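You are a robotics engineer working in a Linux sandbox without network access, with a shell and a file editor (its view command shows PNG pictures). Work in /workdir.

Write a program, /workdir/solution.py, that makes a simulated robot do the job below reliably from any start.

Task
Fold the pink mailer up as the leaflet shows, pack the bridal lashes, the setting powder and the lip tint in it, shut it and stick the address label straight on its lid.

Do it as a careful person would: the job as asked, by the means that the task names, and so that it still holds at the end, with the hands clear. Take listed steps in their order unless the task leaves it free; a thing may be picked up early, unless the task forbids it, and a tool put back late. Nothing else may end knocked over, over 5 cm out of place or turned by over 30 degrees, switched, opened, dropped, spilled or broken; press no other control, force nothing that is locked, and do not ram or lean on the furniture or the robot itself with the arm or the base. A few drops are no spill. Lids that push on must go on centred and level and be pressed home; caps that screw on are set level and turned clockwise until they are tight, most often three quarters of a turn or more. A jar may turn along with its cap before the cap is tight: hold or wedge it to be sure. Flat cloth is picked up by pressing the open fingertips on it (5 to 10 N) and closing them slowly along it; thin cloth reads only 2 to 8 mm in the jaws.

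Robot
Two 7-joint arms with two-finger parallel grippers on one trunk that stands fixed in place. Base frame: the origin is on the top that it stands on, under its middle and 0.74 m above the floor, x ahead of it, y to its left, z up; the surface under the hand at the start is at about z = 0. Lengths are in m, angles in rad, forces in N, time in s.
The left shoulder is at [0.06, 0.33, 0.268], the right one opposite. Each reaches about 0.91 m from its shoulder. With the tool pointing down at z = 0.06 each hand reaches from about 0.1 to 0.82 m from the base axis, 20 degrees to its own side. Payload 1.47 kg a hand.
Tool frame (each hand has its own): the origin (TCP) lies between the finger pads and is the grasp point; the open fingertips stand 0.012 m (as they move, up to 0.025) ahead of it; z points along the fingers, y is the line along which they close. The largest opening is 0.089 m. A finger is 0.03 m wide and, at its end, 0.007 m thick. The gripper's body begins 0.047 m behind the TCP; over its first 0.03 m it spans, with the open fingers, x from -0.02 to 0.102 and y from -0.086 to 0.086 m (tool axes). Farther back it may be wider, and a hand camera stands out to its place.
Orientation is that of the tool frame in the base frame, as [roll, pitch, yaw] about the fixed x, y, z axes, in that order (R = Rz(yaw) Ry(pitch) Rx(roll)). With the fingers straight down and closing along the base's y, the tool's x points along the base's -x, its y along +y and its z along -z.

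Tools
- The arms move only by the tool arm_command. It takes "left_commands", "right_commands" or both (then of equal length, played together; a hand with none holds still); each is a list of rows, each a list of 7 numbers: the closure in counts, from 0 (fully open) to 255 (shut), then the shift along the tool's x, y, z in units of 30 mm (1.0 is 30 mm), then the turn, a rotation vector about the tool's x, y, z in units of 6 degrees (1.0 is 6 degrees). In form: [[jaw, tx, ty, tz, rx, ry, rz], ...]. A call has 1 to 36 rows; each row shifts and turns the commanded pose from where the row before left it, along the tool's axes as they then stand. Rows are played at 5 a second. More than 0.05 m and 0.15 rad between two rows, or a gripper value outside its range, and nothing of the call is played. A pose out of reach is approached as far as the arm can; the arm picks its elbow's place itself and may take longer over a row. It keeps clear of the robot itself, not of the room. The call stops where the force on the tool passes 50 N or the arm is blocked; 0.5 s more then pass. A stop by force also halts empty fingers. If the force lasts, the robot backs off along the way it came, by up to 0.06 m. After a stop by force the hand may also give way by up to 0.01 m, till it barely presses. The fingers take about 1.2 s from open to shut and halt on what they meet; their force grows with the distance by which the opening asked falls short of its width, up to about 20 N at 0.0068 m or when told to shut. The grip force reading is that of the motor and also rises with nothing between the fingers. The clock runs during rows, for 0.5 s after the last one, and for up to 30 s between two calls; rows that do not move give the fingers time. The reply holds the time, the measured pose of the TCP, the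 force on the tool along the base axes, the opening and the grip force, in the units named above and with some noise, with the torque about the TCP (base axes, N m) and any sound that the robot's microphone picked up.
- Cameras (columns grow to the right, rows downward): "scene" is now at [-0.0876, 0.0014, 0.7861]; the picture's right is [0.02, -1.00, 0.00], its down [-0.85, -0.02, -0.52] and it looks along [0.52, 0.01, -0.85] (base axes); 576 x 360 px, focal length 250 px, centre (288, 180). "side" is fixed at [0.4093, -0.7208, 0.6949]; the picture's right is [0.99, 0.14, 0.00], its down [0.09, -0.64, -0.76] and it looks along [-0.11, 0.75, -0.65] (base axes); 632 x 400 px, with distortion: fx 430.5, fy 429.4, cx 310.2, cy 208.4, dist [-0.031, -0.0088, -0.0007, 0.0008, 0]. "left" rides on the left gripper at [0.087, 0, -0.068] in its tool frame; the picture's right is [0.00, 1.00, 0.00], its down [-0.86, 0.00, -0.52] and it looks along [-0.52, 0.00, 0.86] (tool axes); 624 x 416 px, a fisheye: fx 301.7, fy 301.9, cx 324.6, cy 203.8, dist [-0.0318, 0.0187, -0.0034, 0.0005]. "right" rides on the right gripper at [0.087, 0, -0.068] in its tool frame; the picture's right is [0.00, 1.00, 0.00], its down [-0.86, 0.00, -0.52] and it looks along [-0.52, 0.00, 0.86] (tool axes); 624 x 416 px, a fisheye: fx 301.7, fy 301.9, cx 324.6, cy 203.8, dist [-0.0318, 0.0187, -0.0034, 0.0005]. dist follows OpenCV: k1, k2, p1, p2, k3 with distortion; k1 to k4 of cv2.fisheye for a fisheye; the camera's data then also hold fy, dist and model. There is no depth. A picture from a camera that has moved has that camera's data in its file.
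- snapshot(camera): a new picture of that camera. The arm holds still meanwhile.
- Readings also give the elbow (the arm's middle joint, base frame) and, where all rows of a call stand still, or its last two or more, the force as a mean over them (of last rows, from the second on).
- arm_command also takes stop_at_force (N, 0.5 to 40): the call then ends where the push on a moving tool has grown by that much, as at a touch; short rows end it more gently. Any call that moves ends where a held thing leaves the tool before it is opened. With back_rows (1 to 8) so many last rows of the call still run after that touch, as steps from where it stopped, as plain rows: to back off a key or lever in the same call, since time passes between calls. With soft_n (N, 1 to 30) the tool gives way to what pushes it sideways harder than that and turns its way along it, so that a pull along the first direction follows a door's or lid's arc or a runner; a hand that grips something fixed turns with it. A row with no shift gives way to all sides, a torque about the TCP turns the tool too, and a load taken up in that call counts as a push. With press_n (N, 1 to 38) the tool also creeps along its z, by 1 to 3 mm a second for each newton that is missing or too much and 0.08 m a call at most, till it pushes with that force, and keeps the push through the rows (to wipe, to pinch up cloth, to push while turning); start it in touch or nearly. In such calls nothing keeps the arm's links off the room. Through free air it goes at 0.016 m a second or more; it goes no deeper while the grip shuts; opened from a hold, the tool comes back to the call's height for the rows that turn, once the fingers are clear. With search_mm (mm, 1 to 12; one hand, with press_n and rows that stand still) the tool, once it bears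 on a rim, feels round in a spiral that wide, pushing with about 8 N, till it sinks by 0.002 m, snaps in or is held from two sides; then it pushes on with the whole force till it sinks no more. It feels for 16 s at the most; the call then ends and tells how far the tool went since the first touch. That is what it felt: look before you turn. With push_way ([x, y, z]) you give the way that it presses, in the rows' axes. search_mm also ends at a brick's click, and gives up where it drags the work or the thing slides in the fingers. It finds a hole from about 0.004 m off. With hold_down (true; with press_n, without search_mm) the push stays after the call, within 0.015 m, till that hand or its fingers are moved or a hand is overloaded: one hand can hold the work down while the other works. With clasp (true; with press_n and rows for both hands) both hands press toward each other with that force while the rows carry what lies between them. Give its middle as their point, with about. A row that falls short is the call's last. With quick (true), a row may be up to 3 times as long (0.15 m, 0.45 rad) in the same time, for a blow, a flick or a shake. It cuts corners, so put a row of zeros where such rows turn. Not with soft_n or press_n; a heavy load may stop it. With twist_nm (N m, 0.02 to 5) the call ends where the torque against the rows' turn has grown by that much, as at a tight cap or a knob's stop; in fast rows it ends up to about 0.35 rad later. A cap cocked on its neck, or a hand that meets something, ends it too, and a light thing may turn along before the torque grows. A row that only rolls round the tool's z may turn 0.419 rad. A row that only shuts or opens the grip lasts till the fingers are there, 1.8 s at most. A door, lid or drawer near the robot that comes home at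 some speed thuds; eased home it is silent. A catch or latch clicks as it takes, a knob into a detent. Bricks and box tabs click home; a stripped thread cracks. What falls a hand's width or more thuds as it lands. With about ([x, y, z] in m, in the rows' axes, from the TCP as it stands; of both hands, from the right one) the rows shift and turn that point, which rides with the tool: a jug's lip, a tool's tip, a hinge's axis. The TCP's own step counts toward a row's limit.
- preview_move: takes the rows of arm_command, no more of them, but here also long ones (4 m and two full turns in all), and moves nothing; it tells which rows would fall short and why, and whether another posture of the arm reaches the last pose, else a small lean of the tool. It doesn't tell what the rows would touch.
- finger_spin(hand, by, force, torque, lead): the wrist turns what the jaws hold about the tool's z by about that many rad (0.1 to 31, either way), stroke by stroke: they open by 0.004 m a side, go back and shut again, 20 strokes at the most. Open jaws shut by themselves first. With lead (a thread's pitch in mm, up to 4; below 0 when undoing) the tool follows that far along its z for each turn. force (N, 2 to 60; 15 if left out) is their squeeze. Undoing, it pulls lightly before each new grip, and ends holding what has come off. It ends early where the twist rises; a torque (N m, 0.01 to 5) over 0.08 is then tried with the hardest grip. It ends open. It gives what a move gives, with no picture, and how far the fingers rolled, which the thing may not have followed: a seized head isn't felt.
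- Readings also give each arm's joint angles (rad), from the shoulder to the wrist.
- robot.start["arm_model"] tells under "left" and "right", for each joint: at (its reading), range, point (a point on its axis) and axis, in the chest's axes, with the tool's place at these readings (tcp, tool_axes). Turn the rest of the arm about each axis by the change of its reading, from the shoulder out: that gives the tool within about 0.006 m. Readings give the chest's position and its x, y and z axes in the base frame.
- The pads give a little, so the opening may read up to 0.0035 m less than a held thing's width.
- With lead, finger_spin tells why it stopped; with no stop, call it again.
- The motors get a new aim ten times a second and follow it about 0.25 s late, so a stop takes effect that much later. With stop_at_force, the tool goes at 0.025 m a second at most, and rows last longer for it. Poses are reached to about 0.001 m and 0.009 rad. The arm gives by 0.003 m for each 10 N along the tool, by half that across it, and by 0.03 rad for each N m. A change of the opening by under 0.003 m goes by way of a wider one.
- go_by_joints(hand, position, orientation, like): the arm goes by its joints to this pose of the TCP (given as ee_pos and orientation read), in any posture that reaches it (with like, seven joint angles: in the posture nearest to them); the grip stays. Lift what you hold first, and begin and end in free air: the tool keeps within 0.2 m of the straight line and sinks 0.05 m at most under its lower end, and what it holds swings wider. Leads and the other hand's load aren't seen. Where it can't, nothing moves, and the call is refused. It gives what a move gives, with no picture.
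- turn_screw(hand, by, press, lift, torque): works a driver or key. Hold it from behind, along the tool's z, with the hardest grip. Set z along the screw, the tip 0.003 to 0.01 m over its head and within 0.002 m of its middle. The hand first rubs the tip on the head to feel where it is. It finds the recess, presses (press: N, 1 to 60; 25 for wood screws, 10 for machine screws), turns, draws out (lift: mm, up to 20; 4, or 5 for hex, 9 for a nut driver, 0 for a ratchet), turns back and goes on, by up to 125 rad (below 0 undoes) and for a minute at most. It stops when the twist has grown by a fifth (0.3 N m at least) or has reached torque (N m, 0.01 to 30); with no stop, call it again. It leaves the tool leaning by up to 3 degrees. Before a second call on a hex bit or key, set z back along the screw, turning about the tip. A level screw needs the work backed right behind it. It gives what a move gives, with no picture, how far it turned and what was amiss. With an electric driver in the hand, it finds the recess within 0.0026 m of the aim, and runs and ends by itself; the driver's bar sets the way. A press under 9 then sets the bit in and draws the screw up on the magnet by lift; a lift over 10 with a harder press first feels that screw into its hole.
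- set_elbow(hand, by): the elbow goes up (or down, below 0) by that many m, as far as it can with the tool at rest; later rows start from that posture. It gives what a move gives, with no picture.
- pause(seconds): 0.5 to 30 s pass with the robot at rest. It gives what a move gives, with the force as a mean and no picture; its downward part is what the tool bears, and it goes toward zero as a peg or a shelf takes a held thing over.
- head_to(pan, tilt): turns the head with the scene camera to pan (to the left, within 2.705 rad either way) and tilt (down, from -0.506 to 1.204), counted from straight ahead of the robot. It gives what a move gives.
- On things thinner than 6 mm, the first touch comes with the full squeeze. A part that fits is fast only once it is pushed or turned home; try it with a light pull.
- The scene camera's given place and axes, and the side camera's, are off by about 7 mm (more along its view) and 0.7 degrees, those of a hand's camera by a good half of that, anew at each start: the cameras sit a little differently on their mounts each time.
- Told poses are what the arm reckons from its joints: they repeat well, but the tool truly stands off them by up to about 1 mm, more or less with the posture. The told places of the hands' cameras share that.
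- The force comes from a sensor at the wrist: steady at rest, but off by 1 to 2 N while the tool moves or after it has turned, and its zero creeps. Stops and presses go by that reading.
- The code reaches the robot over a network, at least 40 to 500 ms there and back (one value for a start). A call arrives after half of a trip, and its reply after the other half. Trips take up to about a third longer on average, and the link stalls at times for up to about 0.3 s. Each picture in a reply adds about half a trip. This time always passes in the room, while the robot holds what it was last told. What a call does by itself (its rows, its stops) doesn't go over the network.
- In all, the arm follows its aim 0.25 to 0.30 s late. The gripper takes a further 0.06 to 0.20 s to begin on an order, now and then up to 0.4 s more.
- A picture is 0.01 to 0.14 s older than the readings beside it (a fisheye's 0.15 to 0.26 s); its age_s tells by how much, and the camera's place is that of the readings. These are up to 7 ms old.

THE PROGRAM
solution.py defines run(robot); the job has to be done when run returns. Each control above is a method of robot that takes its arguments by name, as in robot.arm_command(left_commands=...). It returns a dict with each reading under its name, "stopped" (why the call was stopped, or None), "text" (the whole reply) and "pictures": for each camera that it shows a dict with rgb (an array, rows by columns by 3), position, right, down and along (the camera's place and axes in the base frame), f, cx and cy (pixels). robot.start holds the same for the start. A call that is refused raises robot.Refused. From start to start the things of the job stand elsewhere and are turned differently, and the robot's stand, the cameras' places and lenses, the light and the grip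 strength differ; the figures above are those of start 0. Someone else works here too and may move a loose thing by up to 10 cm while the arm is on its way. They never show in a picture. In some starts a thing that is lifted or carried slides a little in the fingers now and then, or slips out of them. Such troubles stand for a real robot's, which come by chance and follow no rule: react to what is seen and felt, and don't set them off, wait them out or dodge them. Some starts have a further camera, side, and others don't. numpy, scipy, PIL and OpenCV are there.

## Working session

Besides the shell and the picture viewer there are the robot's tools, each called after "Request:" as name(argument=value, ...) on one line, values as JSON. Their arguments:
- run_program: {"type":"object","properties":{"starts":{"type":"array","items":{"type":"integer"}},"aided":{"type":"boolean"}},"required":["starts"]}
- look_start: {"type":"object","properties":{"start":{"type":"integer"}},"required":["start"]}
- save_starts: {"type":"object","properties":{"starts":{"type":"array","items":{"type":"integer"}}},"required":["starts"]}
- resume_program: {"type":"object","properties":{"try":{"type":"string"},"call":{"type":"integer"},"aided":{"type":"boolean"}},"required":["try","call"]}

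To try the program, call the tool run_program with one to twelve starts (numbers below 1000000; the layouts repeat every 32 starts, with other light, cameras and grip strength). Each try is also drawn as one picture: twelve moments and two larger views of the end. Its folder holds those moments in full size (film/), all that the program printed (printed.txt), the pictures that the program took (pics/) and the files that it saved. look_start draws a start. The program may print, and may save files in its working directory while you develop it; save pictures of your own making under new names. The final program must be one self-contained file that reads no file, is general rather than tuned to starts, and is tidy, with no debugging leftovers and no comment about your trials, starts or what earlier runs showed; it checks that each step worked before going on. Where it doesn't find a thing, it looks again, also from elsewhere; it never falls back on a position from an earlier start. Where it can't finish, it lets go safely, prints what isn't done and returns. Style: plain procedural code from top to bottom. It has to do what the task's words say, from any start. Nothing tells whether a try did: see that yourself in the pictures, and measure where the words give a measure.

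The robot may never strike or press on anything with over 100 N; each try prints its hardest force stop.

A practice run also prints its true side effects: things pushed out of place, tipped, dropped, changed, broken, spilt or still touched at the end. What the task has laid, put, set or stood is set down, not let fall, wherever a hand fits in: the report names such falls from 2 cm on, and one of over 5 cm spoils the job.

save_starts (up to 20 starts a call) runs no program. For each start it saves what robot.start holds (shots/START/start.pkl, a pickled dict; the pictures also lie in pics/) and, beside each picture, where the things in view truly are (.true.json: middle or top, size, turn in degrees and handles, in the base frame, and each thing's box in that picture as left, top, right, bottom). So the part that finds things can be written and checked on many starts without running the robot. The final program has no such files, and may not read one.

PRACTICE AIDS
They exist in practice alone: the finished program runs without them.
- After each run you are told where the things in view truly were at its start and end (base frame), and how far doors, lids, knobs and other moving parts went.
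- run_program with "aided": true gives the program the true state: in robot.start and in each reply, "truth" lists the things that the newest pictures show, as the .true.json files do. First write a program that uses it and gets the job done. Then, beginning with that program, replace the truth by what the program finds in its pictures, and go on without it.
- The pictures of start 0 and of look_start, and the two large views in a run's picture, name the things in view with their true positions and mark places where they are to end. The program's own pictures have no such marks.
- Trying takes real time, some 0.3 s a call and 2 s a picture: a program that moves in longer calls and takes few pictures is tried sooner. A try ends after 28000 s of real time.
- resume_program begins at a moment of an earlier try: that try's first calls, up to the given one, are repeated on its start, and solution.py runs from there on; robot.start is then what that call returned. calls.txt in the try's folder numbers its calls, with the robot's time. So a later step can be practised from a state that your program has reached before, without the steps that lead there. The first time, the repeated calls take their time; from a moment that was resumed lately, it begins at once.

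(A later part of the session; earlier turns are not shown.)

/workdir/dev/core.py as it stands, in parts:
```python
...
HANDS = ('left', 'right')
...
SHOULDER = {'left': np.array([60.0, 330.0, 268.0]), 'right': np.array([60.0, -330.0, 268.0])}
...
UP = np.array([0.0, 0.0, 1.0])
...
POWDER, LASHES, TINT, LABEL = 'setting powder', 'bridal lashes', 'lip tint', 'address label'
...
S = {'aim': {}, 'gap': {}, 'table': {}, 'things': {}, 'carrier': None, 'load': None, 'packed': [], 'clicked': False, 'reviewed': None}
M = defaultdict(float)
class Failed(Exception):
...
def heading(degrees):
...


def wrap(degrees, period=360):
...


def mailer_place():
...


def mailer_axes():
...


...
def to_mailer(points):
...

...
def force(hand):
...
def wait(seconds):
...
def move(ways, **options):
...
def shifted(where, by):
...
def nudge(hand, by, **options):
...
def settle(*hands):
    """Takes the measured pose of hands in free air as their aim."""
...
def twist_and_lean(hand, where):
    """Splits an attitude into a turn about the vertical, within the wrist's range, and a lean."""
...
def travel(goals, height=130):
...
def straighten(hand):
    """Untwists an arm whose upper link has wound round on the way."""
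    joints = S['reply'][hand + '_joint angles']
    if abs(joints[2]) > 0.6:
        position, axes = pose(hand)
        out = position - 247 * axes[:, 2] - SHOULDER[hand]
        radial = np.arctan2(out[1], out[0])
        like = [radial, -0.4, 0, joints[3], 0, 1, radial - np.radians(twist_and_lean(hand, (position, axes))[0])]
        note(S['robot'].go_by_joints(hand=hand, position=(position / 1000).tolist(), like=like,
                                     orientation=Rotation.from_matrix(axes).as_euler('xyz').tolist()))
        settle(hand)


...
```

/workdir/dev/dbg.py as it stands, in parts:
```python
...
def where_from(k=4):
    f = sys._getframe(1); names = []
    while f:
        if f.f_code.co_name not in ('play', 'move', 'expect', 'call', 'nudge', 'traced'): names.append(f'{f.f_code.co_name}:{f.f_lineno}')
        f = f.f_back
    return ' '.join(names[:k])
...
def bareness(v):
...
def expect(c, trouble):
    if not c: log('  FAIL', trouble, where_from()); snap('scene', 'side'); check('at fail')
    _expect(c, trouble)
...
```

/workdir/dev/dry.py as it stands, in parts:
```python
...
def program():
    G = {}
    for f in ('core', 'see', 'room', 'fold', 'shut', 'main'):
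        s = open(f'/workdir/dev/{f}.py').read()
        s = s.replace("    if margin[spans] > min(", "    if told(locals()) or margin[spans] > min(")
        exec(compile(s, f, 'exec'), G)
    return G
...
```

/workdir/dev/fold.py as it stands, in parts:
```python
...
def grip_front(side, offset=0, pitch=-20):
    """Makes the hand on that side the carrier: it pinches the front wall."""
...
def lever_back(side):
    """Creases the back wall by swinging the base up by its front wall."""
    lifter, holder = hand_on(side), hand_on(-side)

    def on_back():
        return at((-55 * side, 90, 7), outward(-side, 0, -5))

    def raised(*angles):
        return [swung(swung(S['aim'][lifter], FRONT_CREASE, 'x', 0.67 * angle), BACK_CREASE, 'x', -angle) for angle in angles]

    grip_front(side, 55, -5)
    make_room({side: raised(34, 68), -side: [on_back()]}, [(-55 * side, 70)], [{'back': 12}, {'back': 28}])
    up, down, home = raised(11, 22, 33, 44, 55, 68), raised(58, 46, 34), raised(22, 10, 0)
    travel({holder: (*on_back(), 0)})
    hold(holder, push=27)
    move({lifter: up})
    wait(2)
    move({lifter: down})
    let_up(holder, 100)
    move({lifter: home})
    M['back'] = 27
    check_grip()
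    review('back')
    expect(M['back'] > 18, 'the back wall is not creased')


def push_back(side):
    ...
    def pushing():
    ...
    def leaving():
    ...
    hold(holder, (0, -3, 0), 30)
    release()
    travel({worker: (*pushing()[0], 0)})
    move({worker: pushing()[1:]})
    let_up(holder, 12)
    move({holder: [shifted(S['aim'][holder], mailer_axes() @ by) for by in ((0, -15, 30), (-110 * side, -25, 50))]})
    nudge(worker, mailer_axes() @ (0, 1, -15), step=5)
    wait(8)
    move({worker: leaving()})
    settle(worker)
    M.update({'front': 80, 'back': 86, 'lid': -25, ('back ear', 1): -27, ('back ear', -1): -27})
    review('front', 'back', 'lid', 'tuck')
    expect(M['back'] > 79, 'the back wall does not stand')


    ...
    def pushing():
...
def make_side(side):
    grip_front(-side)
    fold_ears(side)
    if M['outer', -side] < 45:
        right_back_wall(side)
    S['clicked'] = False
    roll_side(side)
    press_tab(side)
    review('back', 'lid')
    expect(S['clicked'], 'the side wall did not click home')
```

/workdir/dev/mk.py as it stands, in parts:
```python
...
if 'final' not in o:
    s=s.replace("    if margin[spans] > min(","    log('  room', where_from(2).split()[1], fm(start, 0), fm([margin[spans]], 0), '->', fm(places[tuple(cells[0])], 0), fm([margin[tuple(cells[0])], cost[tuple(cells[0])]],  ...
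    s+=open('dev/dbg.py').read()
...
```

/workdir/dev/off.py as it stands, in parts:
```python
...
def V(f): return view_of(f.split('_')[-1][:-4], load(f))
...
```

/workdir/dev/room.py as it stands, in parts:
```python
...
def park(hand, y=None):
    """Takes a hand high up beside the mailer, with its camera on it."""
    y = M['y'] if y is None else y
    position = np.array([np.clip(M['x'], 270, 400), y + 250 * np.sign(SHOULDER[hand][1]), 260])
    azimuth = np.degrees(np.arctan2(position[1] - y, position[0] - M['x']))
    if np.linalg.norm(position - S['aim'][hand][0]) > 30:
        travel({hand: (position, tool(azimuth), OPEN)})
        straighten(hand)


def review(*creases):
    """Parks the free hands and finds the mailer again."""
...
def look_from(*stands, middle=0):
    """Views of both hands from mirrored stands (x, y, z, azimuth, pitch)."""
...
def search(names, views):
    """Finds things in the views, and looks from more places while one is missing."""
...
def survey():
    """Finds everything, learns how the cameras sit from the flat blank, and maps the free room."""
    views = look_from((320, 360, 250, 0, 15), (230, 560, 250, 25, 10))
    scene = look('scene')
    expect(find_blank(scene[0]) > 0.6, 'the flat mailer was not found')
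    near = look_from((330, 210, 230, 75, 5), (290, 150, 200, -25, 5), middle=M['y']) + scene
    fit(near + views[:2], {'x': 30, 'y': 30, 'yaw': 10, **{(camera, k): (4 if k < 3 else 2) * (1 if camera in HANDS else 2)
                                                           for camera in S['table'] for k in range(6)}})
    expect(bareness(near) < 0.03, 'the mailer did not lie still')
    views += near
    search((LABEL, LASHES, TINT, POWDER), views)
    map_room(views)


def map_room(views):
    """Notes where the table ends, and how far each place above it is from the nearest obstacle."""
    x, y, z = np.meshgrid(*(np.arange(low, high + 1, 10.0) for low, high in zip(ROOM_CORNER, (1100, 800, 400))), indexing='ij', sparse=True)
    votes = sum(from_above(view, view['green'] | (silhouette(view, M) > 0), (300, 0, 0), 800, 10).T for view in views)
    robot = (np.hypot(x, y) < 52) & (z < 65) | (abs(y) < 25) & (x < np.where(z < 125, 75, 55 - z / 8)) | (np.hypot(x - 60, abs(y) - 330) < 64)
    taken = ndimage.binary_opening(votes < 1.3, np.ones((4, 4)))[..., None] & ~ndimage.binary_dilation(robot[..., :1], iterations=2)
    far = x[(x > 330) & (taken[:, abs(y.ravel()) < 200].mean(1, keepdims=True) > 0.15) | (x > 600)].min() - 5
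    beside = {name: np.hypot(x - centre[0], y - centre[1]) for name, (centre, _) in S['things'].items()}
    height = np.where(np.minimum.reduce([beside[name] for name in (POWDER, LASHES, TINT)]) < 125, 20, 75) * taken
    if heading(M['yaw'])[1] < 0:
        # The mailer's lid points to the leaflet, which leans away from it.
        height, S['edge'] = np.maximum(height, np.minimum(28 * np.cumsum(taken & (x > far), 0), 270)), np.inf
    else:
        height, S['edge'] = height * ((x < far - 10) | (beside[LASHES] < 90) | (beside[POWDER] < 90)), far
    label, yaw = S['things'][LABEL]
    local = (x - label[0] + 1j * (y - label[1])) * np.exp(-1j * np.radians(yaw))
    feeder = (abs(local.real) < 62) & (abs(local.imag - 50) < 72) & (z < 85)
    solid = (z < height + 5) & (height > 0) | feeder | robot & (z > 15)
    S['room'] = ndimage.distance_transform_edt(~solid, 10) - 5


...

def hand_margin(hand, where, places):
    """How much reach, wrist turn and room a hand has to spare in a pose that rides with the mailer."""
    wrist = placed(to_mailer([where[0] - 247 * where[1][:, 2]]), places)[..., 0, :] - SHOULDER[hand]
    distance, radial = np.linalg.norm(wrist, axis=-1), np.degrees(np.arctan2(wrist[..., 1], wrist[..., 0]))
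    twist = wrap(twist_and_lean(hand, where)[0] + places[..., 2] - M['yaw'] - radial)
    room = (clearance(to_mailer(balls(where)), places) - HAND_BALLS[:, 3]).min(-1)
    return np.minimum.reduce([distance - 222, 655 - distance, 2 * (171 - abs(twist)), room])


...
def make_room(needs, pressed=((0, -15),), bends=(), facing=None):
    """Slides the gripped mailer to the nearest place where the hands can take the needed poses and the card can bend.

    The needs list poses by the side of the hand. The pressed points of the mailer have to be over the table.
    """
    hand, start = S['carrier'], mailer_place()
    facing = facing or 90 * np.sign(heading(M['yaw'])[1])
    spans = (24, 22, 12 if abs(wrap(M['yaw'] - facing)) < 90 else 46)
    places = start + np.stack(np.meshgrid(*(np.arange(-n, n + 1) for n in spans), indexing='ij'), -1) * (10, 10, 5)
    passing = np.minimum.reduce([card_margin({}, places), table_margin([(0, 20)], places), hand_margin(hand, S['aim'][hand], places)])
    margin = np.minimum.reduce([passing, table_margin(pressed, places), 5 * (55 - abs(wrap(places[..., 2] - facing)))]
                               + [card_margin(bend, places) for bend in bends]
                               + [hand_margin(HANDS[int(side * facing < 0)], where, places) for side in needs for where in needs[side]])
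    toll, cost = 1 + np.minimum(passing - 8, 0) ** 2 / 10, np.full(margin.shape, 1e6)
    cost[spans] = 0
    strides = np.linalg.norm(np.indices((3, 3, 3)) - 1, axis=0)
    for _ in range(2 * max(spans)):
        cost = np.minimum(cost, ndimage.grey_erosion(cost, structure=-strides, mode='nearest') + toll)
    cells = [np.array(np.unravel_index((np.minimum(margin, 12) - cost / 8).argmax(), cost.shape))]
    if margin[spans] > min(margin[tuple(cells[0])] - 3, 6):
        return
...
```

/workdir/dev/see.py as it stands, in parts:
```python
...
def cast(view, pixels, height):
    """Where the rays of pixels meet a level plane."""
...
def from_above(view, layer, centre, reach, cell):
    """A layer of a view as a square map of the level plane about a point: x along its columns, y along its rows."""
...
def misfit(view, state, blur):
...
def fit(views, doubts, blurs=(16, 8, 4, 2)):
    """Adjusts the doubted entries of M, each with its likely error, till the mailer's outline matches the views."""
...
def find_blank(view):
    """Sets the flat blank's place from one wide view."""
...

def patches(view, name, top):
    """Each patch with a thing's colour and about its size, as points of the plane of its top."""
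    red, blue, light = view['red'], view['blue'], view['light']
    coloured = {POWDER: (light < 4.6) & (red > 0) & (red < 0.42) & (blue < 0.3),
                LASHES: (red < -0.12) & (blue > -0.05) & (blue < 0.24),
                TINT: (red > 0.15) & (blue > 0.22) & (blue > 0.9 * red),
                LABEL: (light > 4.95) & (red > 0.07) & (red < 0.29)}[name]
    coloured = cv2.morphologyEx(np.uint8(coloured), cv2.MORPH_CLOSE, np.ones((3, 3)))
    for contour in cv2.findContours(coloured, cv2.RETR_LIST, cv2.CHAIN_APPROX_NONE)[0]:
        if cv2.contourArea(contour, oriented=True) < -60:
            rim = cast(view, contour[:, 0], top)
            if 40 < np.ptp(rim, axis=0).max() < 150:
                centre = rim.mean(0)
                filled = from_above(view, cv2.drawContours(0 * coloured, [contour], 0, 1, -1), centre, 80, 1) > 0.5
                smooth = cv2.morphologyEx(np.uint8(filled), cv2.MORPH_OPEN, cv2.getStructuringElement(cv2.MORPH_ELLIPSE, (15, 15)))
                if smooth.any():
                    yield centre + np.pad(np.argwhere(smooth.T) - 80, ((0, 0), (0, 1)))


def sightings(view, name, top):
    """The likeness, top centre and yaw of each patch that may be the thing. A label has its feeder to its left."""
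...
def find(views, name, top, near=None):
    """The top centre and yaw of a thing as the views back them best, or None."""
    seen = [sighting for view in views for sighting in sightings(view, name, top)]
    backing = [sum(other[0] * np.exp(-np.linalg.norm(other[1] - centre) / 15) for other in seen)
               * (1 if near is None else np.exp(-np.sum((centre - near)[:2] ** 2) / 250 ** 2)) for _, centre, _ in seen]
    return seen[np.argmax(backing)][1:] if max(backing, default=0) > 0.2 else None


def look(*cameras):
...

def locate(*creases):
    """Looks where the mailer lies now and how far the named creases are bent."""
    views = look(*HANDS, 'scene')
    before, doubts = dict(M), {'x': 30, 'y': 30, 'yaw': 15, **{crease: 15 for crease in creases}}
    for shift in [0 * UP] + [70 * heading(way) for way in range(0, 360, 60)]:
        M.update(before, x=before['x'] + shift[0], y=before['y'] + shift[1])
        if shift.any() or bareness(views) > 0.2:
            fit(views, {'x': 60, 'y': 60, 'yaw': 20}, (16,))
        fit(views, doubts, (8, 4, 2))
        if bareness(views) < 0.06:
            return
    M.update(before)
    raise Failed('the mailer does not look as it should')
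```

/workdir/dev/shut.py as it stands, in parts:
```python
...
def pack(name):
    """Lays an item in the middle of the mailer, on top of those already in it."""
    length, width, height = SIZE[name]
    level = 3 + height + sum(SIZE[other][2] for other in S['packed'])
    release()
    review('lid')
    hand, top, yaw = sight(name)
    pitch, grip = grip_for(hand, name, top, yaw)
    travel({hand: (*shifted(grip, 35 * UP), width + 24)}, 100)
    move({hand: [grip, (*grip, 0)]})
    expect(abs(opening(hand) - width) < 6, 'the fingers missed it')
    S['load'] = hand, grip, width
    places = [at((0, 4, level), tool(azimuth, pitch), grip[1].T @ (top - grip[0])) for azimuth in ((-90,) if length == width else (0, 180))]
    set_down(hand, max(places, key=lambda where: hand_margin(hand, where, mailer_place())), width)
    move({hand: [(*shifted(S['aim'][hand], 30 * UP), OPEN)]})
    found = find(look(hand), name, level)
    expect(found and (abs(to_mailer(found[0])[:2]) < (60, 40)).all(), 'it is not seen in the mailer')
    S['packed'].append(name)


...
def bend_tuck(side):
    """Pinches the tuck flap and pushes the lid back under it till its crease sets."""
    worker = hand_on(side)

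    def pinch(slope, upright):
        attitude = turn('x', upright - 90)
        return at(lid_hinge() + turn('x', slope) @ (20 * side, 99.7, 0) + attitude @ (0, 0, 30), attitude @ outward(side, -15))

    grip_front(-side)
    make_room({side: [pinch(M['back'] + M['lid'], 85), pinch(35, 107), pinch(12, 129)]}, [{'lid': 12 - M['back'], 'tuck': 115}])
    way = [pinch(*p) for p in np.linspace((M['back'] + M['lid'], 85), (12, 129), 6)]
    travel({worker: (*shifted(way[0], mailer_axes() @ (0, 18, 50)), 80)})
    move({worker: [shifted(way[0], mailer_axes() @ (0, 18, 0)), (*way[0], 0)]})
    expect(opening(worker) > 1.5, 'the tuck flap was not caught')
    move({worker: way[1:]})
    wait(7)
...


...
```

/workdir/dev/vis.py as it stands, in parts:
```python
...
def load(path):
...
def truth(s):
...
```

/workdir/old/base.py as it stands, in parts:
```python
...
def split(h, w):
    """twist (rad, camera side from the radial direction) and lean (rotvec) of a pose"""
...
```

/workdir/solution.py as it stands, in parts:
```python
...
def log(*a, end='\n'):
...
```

```bash
cd /workdir; for s in 0 1 2 3; do echo "== $s"; cut -c1-230 runs/080_start$s/log.txt | grep -v "find" | head -40; done; grep find runs/080_start1/log.txt | head -4; ls runs/080_start0/pics/*.png | xargs -n1 basename | tr '\n' ' '
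```

```text
== 0
# raise the front wall t23.7
  loc t36 (306,50,94)  d=0.2,2.5,0.1 b1.0 0s
   ! t43 stopped in row 2 (left hand): the force on the tool passed its limit at 50 N (the readings are from after the stop) hold:261 raise_front:717
   ! t44 stopped in row 2 (left hand): the force on the tool passed its limit at 50 N (the readings are from after the stop) hold:263 raise_front:717
  loc t79 (286,51,90)  d=-1,1.8,-0.1 b1.1 0s
  FAIL the front wall does not stand raise_front:721 attempt:1126 attempt:1229 run:1159
  at fail t79 L(249,-20,234)F(2,1,-2)o88.8 R(-251,-19,234)F(1,1,0)o88.8  d=-1,1.8,-0.1
   ! t86 stopped in row 3 (left hand): the force on the tool passed its limit at 50 N (the readings are from after the stop) hold:261 raise_front:717
  loc t121 (286,50,90)  d=-0.8,1.7,-0.6 b1.3 0s
# crease the back wall t121.3
  room lever_back:735 286,50,90 -5 -> 356,60,80 12,15
  loc t136 (356,58,79) fw=90/90 d=-0.4,0.6,-0.1 b0.7 0s
   ! t141 stopped in row 3 (left hand): the force on the tool passed its limit at 63 N (the readings are from after the stop) hold:261 lever_back:738
  loc t155 (355,56,79) fw=90/90 bw=29/29 d=0.8,0.6,-0.2 b0.7 0s
# raise the back wall t155.4
  room push_back:773 355,56,79 -33 -> 385,86,64 16,8
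  loc t165 (386,87,64) fw=90/90 bw=28/29 d=-0.2,0.3,-0.2 b0.6 0s
   ! t205 right hand out of reach, approached as far as the arm can: row 7 (row 7: the arm would meet the other arm; short by 0.031 m and 0.017 rad) push_back:785 attempt:1126
  FAIL a hand was stopped on its way push_back:785 attempt:1126 attempt:1229 run:1159
  at fail t205 L(182,-30,61)F(2,2,-2)o0.0 R(30,118,46)F(1,1,0)o0.0 bw=86/29 l=-27/0 rbe=-20/0 d=-4.4,-11.7,-1.2
   ! t209 right hand out of reach, approached as far as the arm can: row 2 (row 2: the arm would meet the other arm; short by 0.02 m and 0.0 rad) withdraw:1117 attempt:1131
  loc t222 (386,87,64) l=-25/0 lbe=-20/0 d=-43.1,-62.6,-3.2 b21.6 3s
  loc t227 (386,87,64) l=-25/0 lbe=-20/0 d=-43.1,-62.6,-3.2 b21.6 3s
== 1
== 2
# raise the front wall t24.3
  loc t38 (219,-12,83)  d=0.7,-0.5,-0.2 b1.3 0s
  loc t78 (218,-12,83)  d=0.7,-1.2,0.3 b1.8 0s
# crease the back wall t78.2
  room lever_back:735 218,-12,83 -13 -> 308,-42,128 15,23
  loc t99 (308,-43,128) fw=89/90 d=0.3,-0.8,0.2 b3.9 0s
   ! t106 left hand out of reach, approached as far as the arm can: row 20 (row 20: the arm would meet the other arm; short by 0.007 m and 0.105 rad) travel:240 lever_back:737
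  FAIL an arm could not get to its place travel:242 lever_back:737 attempt:1126 attempt:1229
  at fail t106 L(138,-54,140)F(0,-1,0)o0.0 R(-55,-52,41)F(0,0,0)o2.9 fw=89/90 d=0.3,-0.8,-0.8
  loc t122 (307,-43,127)  d=0.9,-0.8,-0.5 b1.4 0s
  room lever_back:735 307,-43,127 17 -> 307,-43,127 17,0
   ! t139 left hand out of reach, approached as far as the arm can: row 29 (row 29: joint 1, 7 at its end (1 is at the shoulder); short by 0.003 m and 0.052 rad) travel:240 lever_back:737
  FAIL an arm could not get to its place travel:242 lever_back:737 attempt:1126 attempt:1229
  at fail t139 L(107,-2,106)F(0,0,0)o0.0 R(-56,-52,39)F(0,0,0)o2.9 fw=90/90 d=-0.7,0.4,-0.5
  loc t155 (306,-46,127)  d=0.6,-0.4,-0.1 b1.3 0s
  room lever_back:735 306,-46,127 17 -> 306,-46,127 17,0
   ! t172 left hand out of reach, approached as far as the arm can: row 29 (row 29: joint 1, 7 at its end (1 is at the shoulder); short by 0.004 m and 0.07 rad) travel:240 lever_back:737
  FAIL an arm could not get to its place travel:242 lever_back:737 attempt:1126 attempt:1229
  at fail t172 L(109,-2,106)F(0,0,0)o0.0 R(-55,-51,39)F(0,0,1)o2.9 fw=90/90 d=1.2,0.4,-0.1
== 3
# raise the front wall t21.8
  loc t34 (274,46,69)  d=-1.4,0,-0.0 b0.9 0s
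   ! t40 stopped in row 2 (left hand): the force on the tool passed its limit at 50 N (the readings are from after the stop) hold:261 raise_front:717
   ! t41 stopped in row 1 (left hand): the force on the tool passed its limit at 50 N (the readings are from after the stop) hold:263 raise_front:717
   ! t49 stopped in row 3 (left hand): the held thing left the tool raise_flap:704 raise_front:718
   ! t50 stopped in row 6 (left hand): the held thing left the tool raise_flap:704 raise_front:718
   ! t66 stopped in row 1 (left hand): the held thing left the tool let_up:267 raise_flap:710
  loc t75 (265,52,67)  d=-1,0.2,-0.0 b1.0 1s
  FAIL the front wall does not stand raise_front:721 attempt:1126 attempt:1229 run:1159
  at fail t75 L(229,87,235)F(0,2,1)o88.7 R(-231,-109,234)F(0,0,-1)o88.7  d=-1,0.2,-0.0
   ! t82 stopped in row 2 (left hand): the force on the tool passed its limit at 50 N (the readings are from after the stop) hold:261 raise_front:717
   ! t83 stopped in row 2 (left hand): the force on the tool passed its limit at 50 N (the readings are from after the stop) hold:263 raise_front:717
   ! t92 stopped in row 3 (left hand): the held thing left the tool raise_flap:704 raise_front:718
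   ! t93 stopped in row 6 (left hand): the held thing left the tool raise_flap:704 raise_front:718
   ! t94 stopped in row 3 (left hand): the held thing left the tool raise_flap:704 raise_front:718
  loc t117 (254,57,64)  d=-1.1,0.7,-0.5 b1.0 1s
  FAIL the front wall does not stand raise_front:721 attempt:1126 attempt:1229 run:1159
  at fail t117 L(229,91,234)F(0,2,1)o88.7 R(-223,-125,235)F(0,0,0)o88.7  d=-1.1,0.7,-0.5
   ! t124 stopped in row 3 (left hand): the force on the tool passed its limit at 50 N (the readings are from after the stop) hold:261 raise_front:717
  loc t156 (253,56,64)  d=-0.9,-0.7,0.2 b1.4 0s
# crease the back wall t156.1
  room lever_back:735 253,56,64 -13 -> 333,86,84 12,19
  loc t171 (333,84,84) fw=90/90 d=0.4,0.9,-0.2 b0.8 0s
   ! t176 stopped in row 2 (left hand): the force on the tool passed its limit at 50 N (the readings are from after the stop) hold:261 lever_back:738
  loc t189 (332,83,84) fw=90/90 bw=28/28 d=1.5,0.1,-0.3 b0.7 0s
# raise the back wall t189.3
  room push_back:773 332,83,84 -33 -> 362,103,64 15,10
  loc t198 (363,104,64) fw=90/90 bw=28/28 d=0.5,0,-0.3 b0.5 0s
   ! t236 right hand out of reach, approached as far as the arm can: row 7 (row 7: the arm would meet the other arm; short by 0.022 m and 0.017 rad) push_back:785 attempt:1126
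  FAIL a hand was stopped on its way push_back:785 attempt:1126 attempt:1229 run:1159
  at fail t236 L(180,-31,62)F(0,3,1)o0.0 R(24,125,45)F(0,0,0)o0.0 bw=87/28 l=-26/0 rbe=-24/0 d=-3.6,-5.3,-1.3
   ! t239 right hand out of reach, approached as far as the arm can: row 2 (row 2: the arm would meet the other arm; short by 0.018 m and 0.0 rad) withdraw:1117 attempt:1131
  loc t254 (363,104,64) l=-24/0 lbe=-24/0 d=-47.3,-82.9,0.7 b23.4 3s
  loc t258 (363,104,64) l=-24/0 lbe=-24/0 d=-47.3,-82.9,0.7 b23.3 4s
# find the things t0.0
  find addres ('398,293,61', '0.1,0.6,-0.3,0')
  find bridal ('376,-383,89', '1.3,0.4,-0.3,0')
  find lip ti ('299,-382,90', '1.9,0.2,1,0')
000_left.png 000_right.png 000_scene.png 000_side.png 004_left.png 005_right.png 009_left.png 010_right.png 012_scene.png 015_left.png 016_right.png 021_left.png 022_right.png 028_left.png 029_right.png 030_scene.png 052_left.png 053_right.png 054_scene.png 055_scene.png 056_side.png 076_left.png 077_right.png 078_scene.png 085_left.png 086_right.png 087_scene.png 100_left.png 101_right.png 102_scene.png 107_left.png 108_right.png 109_scene.png 126_scene.png 127_side.png 134_left.png 135_right.png 136_scene.png 138_left.png 139_right.png 140_scene.png 
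```

```bash
cd /workdir && cat > tmp/j.py <<'E'
import sys,pickle,numpy as np
L=pickle.load(open(f'runs/{sys.argv[1]}/log.pkl','rb')); L=L[0] if isinstance(L,tuple) else L
a,b=map(float,sys.argv[2:4])
f=lambda v,d=0:','.join(f'{round(float(x),d)+0:g}' for x in v)
for e in L:
    if a<=e['t']<=b and 'hand' in e: print(f"{e['t']:.0f}",e['hand'][0],str(e['at'])[:60].replace('where_from','')[:44],'' if e['ok'] else 'STOP','tip',f(e.get('tip',[]),1),'F',f(e['F']),'q',f(np.degrees(e['q1'])),'o%.1f'%e.get('opening',0))
E
python3 tmp/j.py 080_start0 0 145; grep -l "passed its limit" runs/0[4-7]*/printed.txt | tr '\n' ' '; grep -A6 "^def hold(" runs/04[2-9]*/solution.py | grep -v '"""' | cut -c1-190 | tail -14; grep -l "^    raise_front" runs/0[3-7]*/solution.py | tr '\n' ' '
```

```text
6 l travel:240 look_from:519 survey:543 survey:1  tip 326.7,360.4,225.3 F -3,3,-4 q -5,-60,-3,161,0,63,-7 o88.8
6 r travel:240 look_from:519 survey:543 survey:1  tip 326.6,-360.4,225.5 F 3,-3,0 q 1,-60,-8,161,-6,64,-2 o88.8
10 l travel:240 look_from:519 survey:543 survey:1  tip 233.4,562.1,226.6 F -2,3,-3 q -27,-51,-24,153,-17,67,-14 o88.8
10 r travel:240 look_from:519 survey:543 survey:1  tip 232.9,-561.5,225.8 F 3,-3,0 q -20,-54,-29,153,-22,69,-8 o88.8
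17 l travel:240 look_from:519 survey:546 survey:1  tip 208.8,-45.3,203.6 F -2,2,-2 q -23,-48,32,151,19,72,69 o88.8
17 r travel:240 look_from:519 survey:546 survey:1  tip -212.4,-7.1,206.4 F 2,-2,0 q -17,-40,46,140,24,72,88 o88.8
22 l travel:240 look_from:519 survey:546 survey:1  tip 149.3,-0.9,176 F -2,3,-3 q 12,-50,13,161,12,64,-9 o88.8
22 r travel:240 look_from:519 survey:546 survey:1  tip -147.5,24.4,176 F 2,-3,0 q 14,-33,32,149,19,57,7 o88.8
31 l travel:240 park:501 review:509 raise_front:7  tip 249.5,-16.2,235.1 F -1,2,-2 q -27,-53,25,149,19,82,75 o88.8
35 r travel:240 park:501 review:509 raise_front:7  tip -249.8,17.3,234.4 F 2,-2,0 q -19,-50,34,144,26,82,90 o88.8
42 l travel:240 raise_front:716 attempt:1126 atte  tip 54.3,20.2,6.4 F -2,3,-3 q -10,-5,58,160,11,23,41 o0.0
43 l hold:261 raise_front:717 attempt:1126 attemp STOP tip 54.3,20,2.1 F -3,2,-1 q -11,-4,58,160,9,22,43 o0.0
44 l hold:263 raise_front:717 attempt:1126 attemp STOP tip 53.5,18.5,2.4 F -2,3,-2 q -12,-3,59,160,6,23,45 o0.0
48 r travel:240 raise_flap:694 raise_front:718 at  tip -44.8,-142.7,4.1 F 3,-3,1 q -3,39,48,114,-40,45,67 o44.6
50 r raise_flap:695 raise_front:718 attempt:1126  STOP tip -45,-142.9,-0.4 F -1,0,1 q -3,39,47,114,-41,45,68 o44.6
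51 r raise_flap:698 raise_front:718 attempt:1126   tip -46,-137.9,-0.2 F 0,0,0 q -3,39,47,115,-41,44,68 o44.6
55 r raise_flap:704 raise_front:718 attempt:1126   tip -44.6,-83.7,31.3 F 0,0,0 q -7,28,54,125,-35,43,66 o44.6
57 r raise_flap:707 raise_front:718 attempt:1126   tip -45.8,-25.8,27.9 F 0,1,0 q -9,41,57,115,-19,62,55 o44.6
67 r raise_flap:709 raise_front:718 attempt:1126   tip -45.7,-116.3,38.8 F 0,0,0 q -6,34,53,115,-32,51,61 o44.6
68 l let_up:267 raise_flap:710 raise_front:718 at  tip 52.9,18.6,22.5 F -2,3,-3 q -7,-10,56,159,18,28,37 o0.0
72 l travel:240 park:501 review:509 raise_front:7  tip 250.2,-16.4,234.5 F -2,2,-2 q -27,-53,24,149,20,82,75 o88.8
76 r travel:240 park:501 review:509 raise_front:7  tip -249.3,17.6,234.1 F -1,1,0 q -23,-53,36,144,29,83,87 o88.8
85 l travel:240 raise_front:716 attempt:1126 atte  tip 54.9,21.6,6.3 F -2,3,-3 q -4,-9,56,162,18,24,35 o0.0
86 l hold:261 raise_front:717 attempt:1126 attemp STOP tip 54.5,20.6,2 F -13,13,34 q -6,-7,57,162,15,23,37 o0.0
87 l hold:263 raise_front:717 attempt:1126 attemp  tip 54.5,20.6,1.5 F -9,13,43 q -6,-7,58,162,15,22,37 o0.0
92 r travel:240 raise_flap:694 raise_front:718 at  tip -46.5,-142.1,3.9 F 0,0,0 q 37,24,5,122,-4,35,48 o43.9
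94 r raise_flap:695 raise_front:718 attempt:1126  STOP tip -45.7,-142.6,-0.1 F 0,-1,1 q 37,24,5,122,-4,34,48 o43.9
95 r raise_flap:698 raise_front:718 attempt:1126   tip -46.6,-138.6,0.1 F 0,0,0 q 37,24,5,123,-3,33,48 o43.9
99 r raise_flap:704 raise_front:718 attempt:1126   tip -46,-123.1,31.7 F 5,0,-1 q 38,18,6,125,-3,36,47 o43.9
101 r raise_flap:707 raise_front:718 attempt:1126   tip -44.3,-27.1,31 F 3,1,6 q 31,22,13,120,15,58,34 o44.6
111 r raise_flap:709 raise_front:718 attempt:1126   tip -45.3,-116.9,38 F 0,0,0 q 35,19,8,122,1,43,42 o43.9
112 l let_up:267 raise_flap:710 raise_front:718 at  tip 66,28.8,26.9 F -2,3,-3 q 3,-19,51,164,28,31,28 o0.0
116 l travel:240 park:501 review:509 raise_front:7  tip 250.4,-0.8,234.7 F -2,2,-2 q -26,-57,23,151,19,84,75 o88.8
120 r travel:240 park:501 review:509 raise_front:7  tip -250.2,-0.1,235.5 F -1,0,0 q 22,-44,6,148,5,76,115 o88.8
125 r travel:240 grip_front:673 lever_back:734 att  tip -58.7,-51.8,89.8 F -1,0,0 q 24,-1,24,140,6,38,133 o66.0
127 r grip_front:675 lever_back:734 attempt:1126 a  tip -54.9,-51.3,39.3 F -1,0,0 q 25,7,23,141,1,29,138 o2.6
133 r make_room:638 lever_back:735 attempt:1126 at  tip -55.5,-51.4,39.3 F -1,0,0 q 24,13,19,133,-3,31,145 o2.6
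135 l travel:240 park:501 review:509 make_room:640  tip 245.7,44.8,234.7 F -2,2,-2 q -30,-41,27,143,18,76,76 o88.8
140 l travel:240 lever_back:737 attempt:1126 attem  tip 53.4,90.4,7.7 F -2,2,-2 q -13,-17,68,166,38,21,98 o0.0
141 l hold:261 lever_back:738 attempt:1126 attempt STOP tip 53.4,87.9,2.3 F -14,11,34 q -17,-15,71,166,36,19,100 o0.0
143 l hold:263 lever_back:738 attempt:1126 attempt  tip 53.1,87.9,1.8 F -3,8,34 q -14,-14,69,167,34,17,101 o0.0
runs/045_start0/printed.txt runs/047_start0/printed.txt runs/052_start0/printed.txt runs/058_start0/printed.txt runs/072_start0/printed.txt --
runs/048_start0/solution.py:def hold(hand, against=(0, 0, 0), push=33):
runs/048_start0/solution.py-    options = dict(press_n=push, hold_down=True, push_way=(S['aim'][hand][1].T @ -UP).tolist())
runs/048_start0/solution.py-    play({hand: [S['aim'][hand]] * 2}, **options)
runs/048_start0/solution.py-    drag = (force(hand) - S['axes'] @ np.array(against, float)) * [1, 1, 0]
runs/048_start0/solution.py-    play({hand: [shifted(S['aim'][hand], drag / 2.5)] * 2}, **options)
runs/048_start0/solution.py-
--
runs/049_start0/solution.py:def hold(hand, against=(0, 0, 0), push=33):
runs/049_start0/solution.py-    options = dict(press_n=push, hold_down=True, push_way=(S['aim'][hand][1].T @ -UP).tolist())
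runs/049_start0/solution.py-    play({hand: [S['aim'][hand]] * 2}, **options)
runs/049_start0/solution.py-    drag = (force(hand) - S['axes'] @ np.array(against, float)) * [1, 1, 0]
runs/049_start0/solution.py-    play({hand: [shifted(S['aim'][hand], drag / 2.5)] * 2}, **options)
runs/049_start0/solution.py-
runs/039_start0/solution.py runs/049_start0/solution.py 
```

```bash
cd /workdir && cat > tmp/v.py <<'E'
exec(open('/workdir/dev/off.py').read())
def err(m): return np.r_[to_mailer(1000*np.array(m['centre']))[:2],wrap(m['yaw']-M['yaw'])]
for s in (0,2,3):
    m=truth(s)['pink mailer']; S['table'].clear()
    vs=[V(f) for f in sorted(glob.glob(f'runs/080_start{s}/pics/*.png')) if '/000' not in f][:12]
    for sel in ([0,1,4,5,6,7,8],[0,1,4,5,6,7,8,9,10,11],[0,1,2,3,7,8,9,10,11]):
        M.clear(); find_blank(vs[4])
        fit([vs[k] for k in sel],{'x':30,'y':30,'yaw':10,**{(c,k):(4 if k<3 else 2)*(1+(c=='scene')) for c in S['table'] for k in range(6)}})
        e=err(m); fit(vs[9:],{'x':30,'y':30,'yaw':10},(4,2))
        print(s,e,err(m),*[np.array([M[c,k] for k in range(6)]) for c in S['table']])
S['table'].clear(); M.clear()
vs=[V(f) for f in sorted(glob.glob(f'runs/080_start1/pics/*.png')) if '/000' not in f][:9]
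c=np.array([219,-381,21.]); row=[]
for v in vs:
    if v['camera']!='left':
        row.append(np.uint8(from_above(v,v['rgb'],c,100,1))); print([np.percentile(from_above(v,v[k],c,24,1),(10,50,90)).round(2).tolist() for k in ('red','blue','light')],np.median(from_above(v,v['light'],c+(0,50,0),6,1)))
cv2.imwrite('tmp/o.png',np.hstack(row)[...,::-1])
E
python3 tmp/v.py
```

```text
0 [0.4 2.1 0.2] [0.1 2.4 0.1] [ 6.1 -0.8 -7.4 -0.8 -0.9 -1.4] [ 3.9 -1.2 -4.6 -1.1 -0.4 -0.8] [ 4.   0.2 -1.8  0.1  4.1  0.2] [0. 0. 0. 0. 0. 0.]
0 [0.4 1.9 0.1] [0.2 2.3 0.1] [ 5.5 -0.9 -6.7 -1.2 -0.5 -1.6] [ 3.4 -1.7 -4.8 -1.7  0.2 -0.8] [ 4.1 -0.  -2.1  0.   4.2  0.6] [0. 0. 0. 0. 0. 0.]
0 [0.5 1.9 0.2] [0.2 2.4 0.1] [ 5.8 -2.  -6.8 -1.8 -0.6 -1.3] [ 4.4 -2.5 -4.6 -2.2 -0.7 -1. ] [ 5.2  0.4 -1.   0.1  3.7  0.3] [0. 0. 0. 0. 0. 0.]
2 [ 0.9 -0.4 -0.3] [ 0.7 -0.6 -0.2] [-0.9 -0.1  5.  -0.9  3.1  0.1] [-1.8  0.1  5.6  1.   0.9 -1.2] [ 1.9  4.7 10.3  2.3 -0.2 -4.1] [0. 0. 0. 0. 0. 0.]
2 [ 0.7 -0.4 -0.2] [ 0.7 -0.5 -0.2] [-1.3 -0.5  5.2 -1.2  3.5  0.3] [-1.8  0.4  5.5  1.2  0.8 -1.2] [ 6.3  5.3 10.8  2.5 -1.7 -3.9] [0. 0. 0. 0. 0. 0.]
2 [ 0.6 -0.4 -0.3] [ 0.7 -0.5 -0.3] [-1.7 -0.6  5.3 -1.3  3.6  0.1] [-1.4  0.3  5.9  1.1  0.5 -1.1] [ 0.7  1.7 10.2  1.3  0.2 -4.1] [0. 0. 0. 0. 0. 0.]
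3 [-1.  -0.2  0. ] [-1.4 -0.1 -0.1] [-0.4 -1.5 -1.4 -0.6  1.2 -1.6] [ 0.3 -3.6 -5.5  0.8  0.1  0.1] [ 0.  -1.5  3.3  0.   0.8 -1.2] [0. 0. 0. 0. 0. 0.]
3 [-0.9 -0.2 -0. ] [-1.2 -0.1 -0. ] [-0.9 -1.7 -1.1 -0.9  1.6 -1.8] [ 0.9 -2.6 -5.3  1.5 -0.1  0.1] [-1.4 -1.1  3.3  0.2  1.3 -1.7] [0. 0. 0. 0. 0. 0.]
3 [-0.8 -0.1 -0. ] [-1.1  0.  -0. ] [-1.1 -2.  -0.9 -1.1  1.8 -1.8] [ 0.5 -3.6 -5.3  1.   0.1 -0.1] [ 0.2  0.4  3.4  0.7  0.8 -1.5] [0. 0. 0. 0. 0. 0.]
[[0.17, 0.2, 0.24], [-0.09, 0.05, 0.15], [3.49, 3.83, 4.4]] 4.9745417
[[0.16, 0.21, 0.24], [-0.11, 0.03, 0.16], [3.45, 3.86, 4.44]] 5.001606
[[0.07, 0.11, 0.14], [0.1, 0.12, 0.15], [5.34, 5.52, 5.57]] 5.2063875
[[0.14, 0.18, 0.22], [-0.04, 0.07, 0.14], [3.52, 3.83, 4.23]] 4.7021127
[[0.18, 0.22, 0.24], [-0.09, 0.07, 0.1], [3.52, 3.7, 4.3]] 4.626671
```

View /workdir/tmp/o.png

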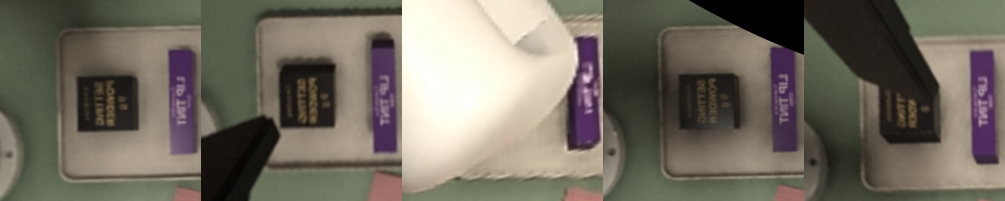

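```bash
cd /workdir && cat > tmp/ed.py <<'E'
def ed(f,*pairs):
    p=f'/workdir/dev/{f}.py'; s=open(p).read()
    for a,b in zip(pairs[::2],pairs[1::2]):
        assert s.count(a)==1,(f,s.count(a),a)
        s=s.replace(a,b)
    open(p,'w').write(s)
def fn(f,name,text):
    import re
    p=f'/workdir/dev/{f}.py'; s=open(p).read()
    a=s.index(f'\ndef {name}(')+1; m=re.search(r'\n\n\n(?=\S)',s[a:]); b=a+m.start()+1 if m else len(s)
    open(p,'w').write(s[:a]+text.strip('\n')+'\n'+s[b:] if text else s[:a-2]+s[b:])
E
python3 - <<'E'
exec(open('tmp/ed.py').read())
fn('see','patches','''
def patches(view, name, top):
    """Each patch with a thing's colour and about its size, as points of the plane of its top."""
    red, blue, light = view['red'], view['blue'], view['light']
    for slack in (-0.25, 0, 0.25):
        coloured = {POWDER: (light < 4.45 + 1.2 * slack) & (red > 0) & (red < 0.42 + slack / 2) & (blue < 0.3),
                    LASHES: (red < slack / 3 - 0.12) & (blue > -0.05) & (blue < 0.24),
                    TINT: (red > 0.15) & (blue > 0.3 - slack / 3) & (blue > 0.8 * red),
                    LABEL: (light > 4.9 - slack) & (red > 0.07) & (red < 0.29)}[name]
        coloured = cv2.morphologyEx(np.uint8(coloured), cv2.MORPH_CLOSE, np.ones((3, 3)))
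        for contour in cv2.findContours(coloured, cv2.RETR_LIST, cv2.CHAIN_APPROX_NONE)[0]:
            if cv2.contourArea(contour, oriented=True) > -60:
                continue
            rim = cast(view, contour[:, 0], top)
            if 40 < np.ptp(rim, axis=0).max() < 150:
                filled = from_above(view, cv2.drawContours(0 * coloured, [contour], 0, 1, -1), rim.mean(0), 80, 1) > 0.5
                smooth = cv2.morphologyEx(np.uint8(filled), cv2.MORPH_OPEN, cv2.getStructuringElement(cv2.MORPH_ELLIPSE, (15, 15)))
                if smooth.any():
                    yield rim.mean(0) + np.pad(np.argwhere(smooth.T) - 80, ((0, 0), (0, 1)))
''')
ed('see','default=0) > 0.2','default=0) > 0.3')
fn('see','locate','''
def locate(*creases):
    """Looks where the mailer lies now and how far the named creases are bent; searches wider if it isn't as expected."""
    views, before = look(*HANDS, 'scene'), dict(M)
    for shift in [None, 0 * UP] + [70 * heading(way) for way in range(0, 360, 60)]:
        if shift is not None:
            M.update(before, x=before['x'] + shift[0], y=before['y'] + shift[1])
            creases = (*{'base', 'back', 'lid'}.difference(creases), *creases)
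            for crease in creases[::-1]:
                fit(views, {'x': 60, 'y': 60, 'yaw': 20}, (16, 8))
                M[crease] = min(range(-70 * (crease == 'lid'), 111, 10),
                                key=lambda angle: sum((misfit(view, {**M, crease: angle}, 4) ** 2).sum() for view in views))
        fit(views, {'x': 30, 'y': 30, 'yaw': 15, **{crease: 15 for crease in creases}}, (8, 4, 2))
        if bareness(views) < 0.06:
            return
    M.update(before)
    raise Failed('the mailer does not look as it should')
''')
ed('see',"(*{'base', 'back', 'lid'}.difference(creases), *creases)","list(dict.fromkeys([*creases, 'back', 'lid']))","in creases[::-1]:","in creases:")
ed('see',"    M.update(before)\n    raise","    M.clear()\n    M.update(before)\n    raise","            M.update(before, x=","            M.clear()\n            M.update(before, x=")
fn('core','hold','''
def hold(hand, against=(0, 0, 0), push=33):
    """Presses the card down under the fingertips, by stages, and keeps it so, leaning against the push to come."""
    wanted, down = force(hand) + mailer_axes() @ against, (S['aim'][hand][1].T @ -UP).tolist()
    move({hand: [shifted(S['aim'][hand], -4 * UP)] * 4}, press_n=10, push_way=down, hold_down=True)
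    for share in (0.65, 0.95, 1):
        drag = (force(hand) - wanted) * [1, 1, 0]
        move({hand: [shifted(S['aim'][hand], drag / 2.5)] * 2}, press_n=share * push, push_way=down, hold_down=True)
''')
ed('core',"""    if abs(joints[2]) > 0.6:""","""    if abs(joints[2]) > 0.5:""",
"""        like = [radial, -0.4, 0, joints[3], 0, 1, radial - np.radians(twist_and_lean(hand, (position, axes))[0])]
""","""        twist, mirror = radial - np.radians(twist_and_lean(hand, (position, axes))[0]), -np.sign(SHOULDER[hand][1])
        like = [mirror * radial, joints[1], 0, joints[3], 0, joints[5], mirror * twist]
""")
ed('room',"""    near = look_from((330, 210, 230, 75, 5), (290, 150, 200, -25, 5), middle=M['y']) + scene
""","""    near = look_from((290, 150, 200, -25, 5), (310, 250, 260, 85, 0), middle=M['y']) + scene
""",
""" | (np.hypot(x - 60, abs(y) - 330) < 64)
""","""
    robot |= np.hypot(x - 60, abs(y) - 330) < np.where(z < 180, 64, 115)
""",
"""    twist = wrap(twist_and_lean(hand, where)[0] + places[..., 2] - M['yaw'] - radial)
""","""    azimuth, middle = twist_and_lean(hand, where)[0] - M['yaw'], -45 * np.sign(SHOULDER[hand][1])
    twist = wrap(azimuth + facing - middle) + wrap(places[..., 2] - facing) - wrap(radial - middle)
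""",
"def hand_margin(hand, where, places):","def hand_margin(hand, where, places, facing):",
"hand_margin(hand, S['aim'][hand], places)","hand_margin(hand, S['aim'][hand], places, M['yaw'])",
"where, places) for side","where, places, facing) for side",
"> 30:\n        travel({hand: (position","> 45:\n        travel({hand: (position")
ed('shut',"where, mailer_place())","where, mailer_place(), M['yaw'])")
ed('fold',"""    wait(8)
    move({worker: leaving()})
    settle(worker)
    M.update({'front': 80, 'back': 86, 'lid': -25, ('back ear', 1): -27, ('back ear', -1): -27})
""","""    M.update({'front': 75, 'back': 86, 'lid': -25, ('back ear', 1): -24, ('back ear', -1): -24})
    nudge(holder, mailer_axes() @ (-60 * side, 0, 40))
    park(holder)
    wait(3)
    move({worker: leaving()})
    settle(worker)
""","""    grip_front(side, 55, -5)
    make_room({side: pushing()""","""    review('back', 'lid')
    if M['back'] > 79:
        return
    grip_front(side, 55, -5)
    make_room({side: pushing()""")
ed('shut',"pinch(12, 129)]}, [{","pinch(12, 129)]}, bends=[{")
ed('dbg',"        s += ","        s += ") if 0 else None
ed('dbg',"if not c: log('  FAIL', trouble, where_from())","if not c: log('  FAIL', trouble, where_from(2))","where_from(2).split()[1]","") if 0 else ed('dbg',"log('  FAIL', trouble, where_from())","log('  FAIL', trouble, where_from(2))","'nudge', 'traced'","'nudge', 'attempt', 'run'")
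E
python3 dev/dry.py 24 0 2 3
```

```text
24 edge 385 t471 lever_[-21>(334,86,83)12 c33] push_b[-33>(364,106,118)8 c15] fold_e[-30>(314,106,118)18 c10] right_[19] roll_s[19] fold_e[-167>(324,26,68)12 c23] roll_s[18] fold_w[-122>(354,16,108)14 c17] fold_w[-201>(354,16,68)13 c16] bend_t[16] close_[-46>(324,16,88)13 c9] 
     r.lever_99:j7=171
    cpu 27
0 edge 485 t478 lever_[-5>(356,69,98)12 c11] push_b[-13>(406,79,103)17 c10] fold_e[-12>(406,79,118)12 c6] right_[27] roll_s[27] fold_e[-115>(456,29,88)13 c15] roll_s[14] fold_w[-31>(456,29,98)14 c4] fold_w[-73>(456,29,78)14 c8] bend_t[14] close_[-108>(406,29,108)14 c14] 
    
    cpu 22
2 edge 435 t472 lever_[-20>(369,-11,83)15 c30] push_b[-22>(409,78,108)11 c21] fold_e[-12>(399,78,93)13 c6] right_[16] roll_s[16] fold_e[-41>(379,28,68)13 c12] roll_s[14] fold_w[-141>(399,28,103)18 c14] fold_w[-158>(399,8,68)15 c14] bend_t[22] close_[-87>(349,18,93)15 c12] 
     r.push_b142:j7=177 r.push_b143:j7=177 r.push_b151:jump=43
    cpu 22
3 edge 485 t473 lever_[-37>(334,96,83)13 c15] push_b[-33>(364,106,63)15 c9] fold_e[-34>(394,136,78)12 c8] right_[35] roll_s[35] fold_e[-30>(404,136,68)12 c4] roll_s[30] fold_w[-37>(454,136,93)13 c12] fold_w[-24>(454,136,73)12 c8] bend_t[16] close_[-75>(384,116,93)12 c16] 
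     r.lever_99:j7=178 r.lever_101:j7=173 r.make_r149:j7=173
    cpu 23
```

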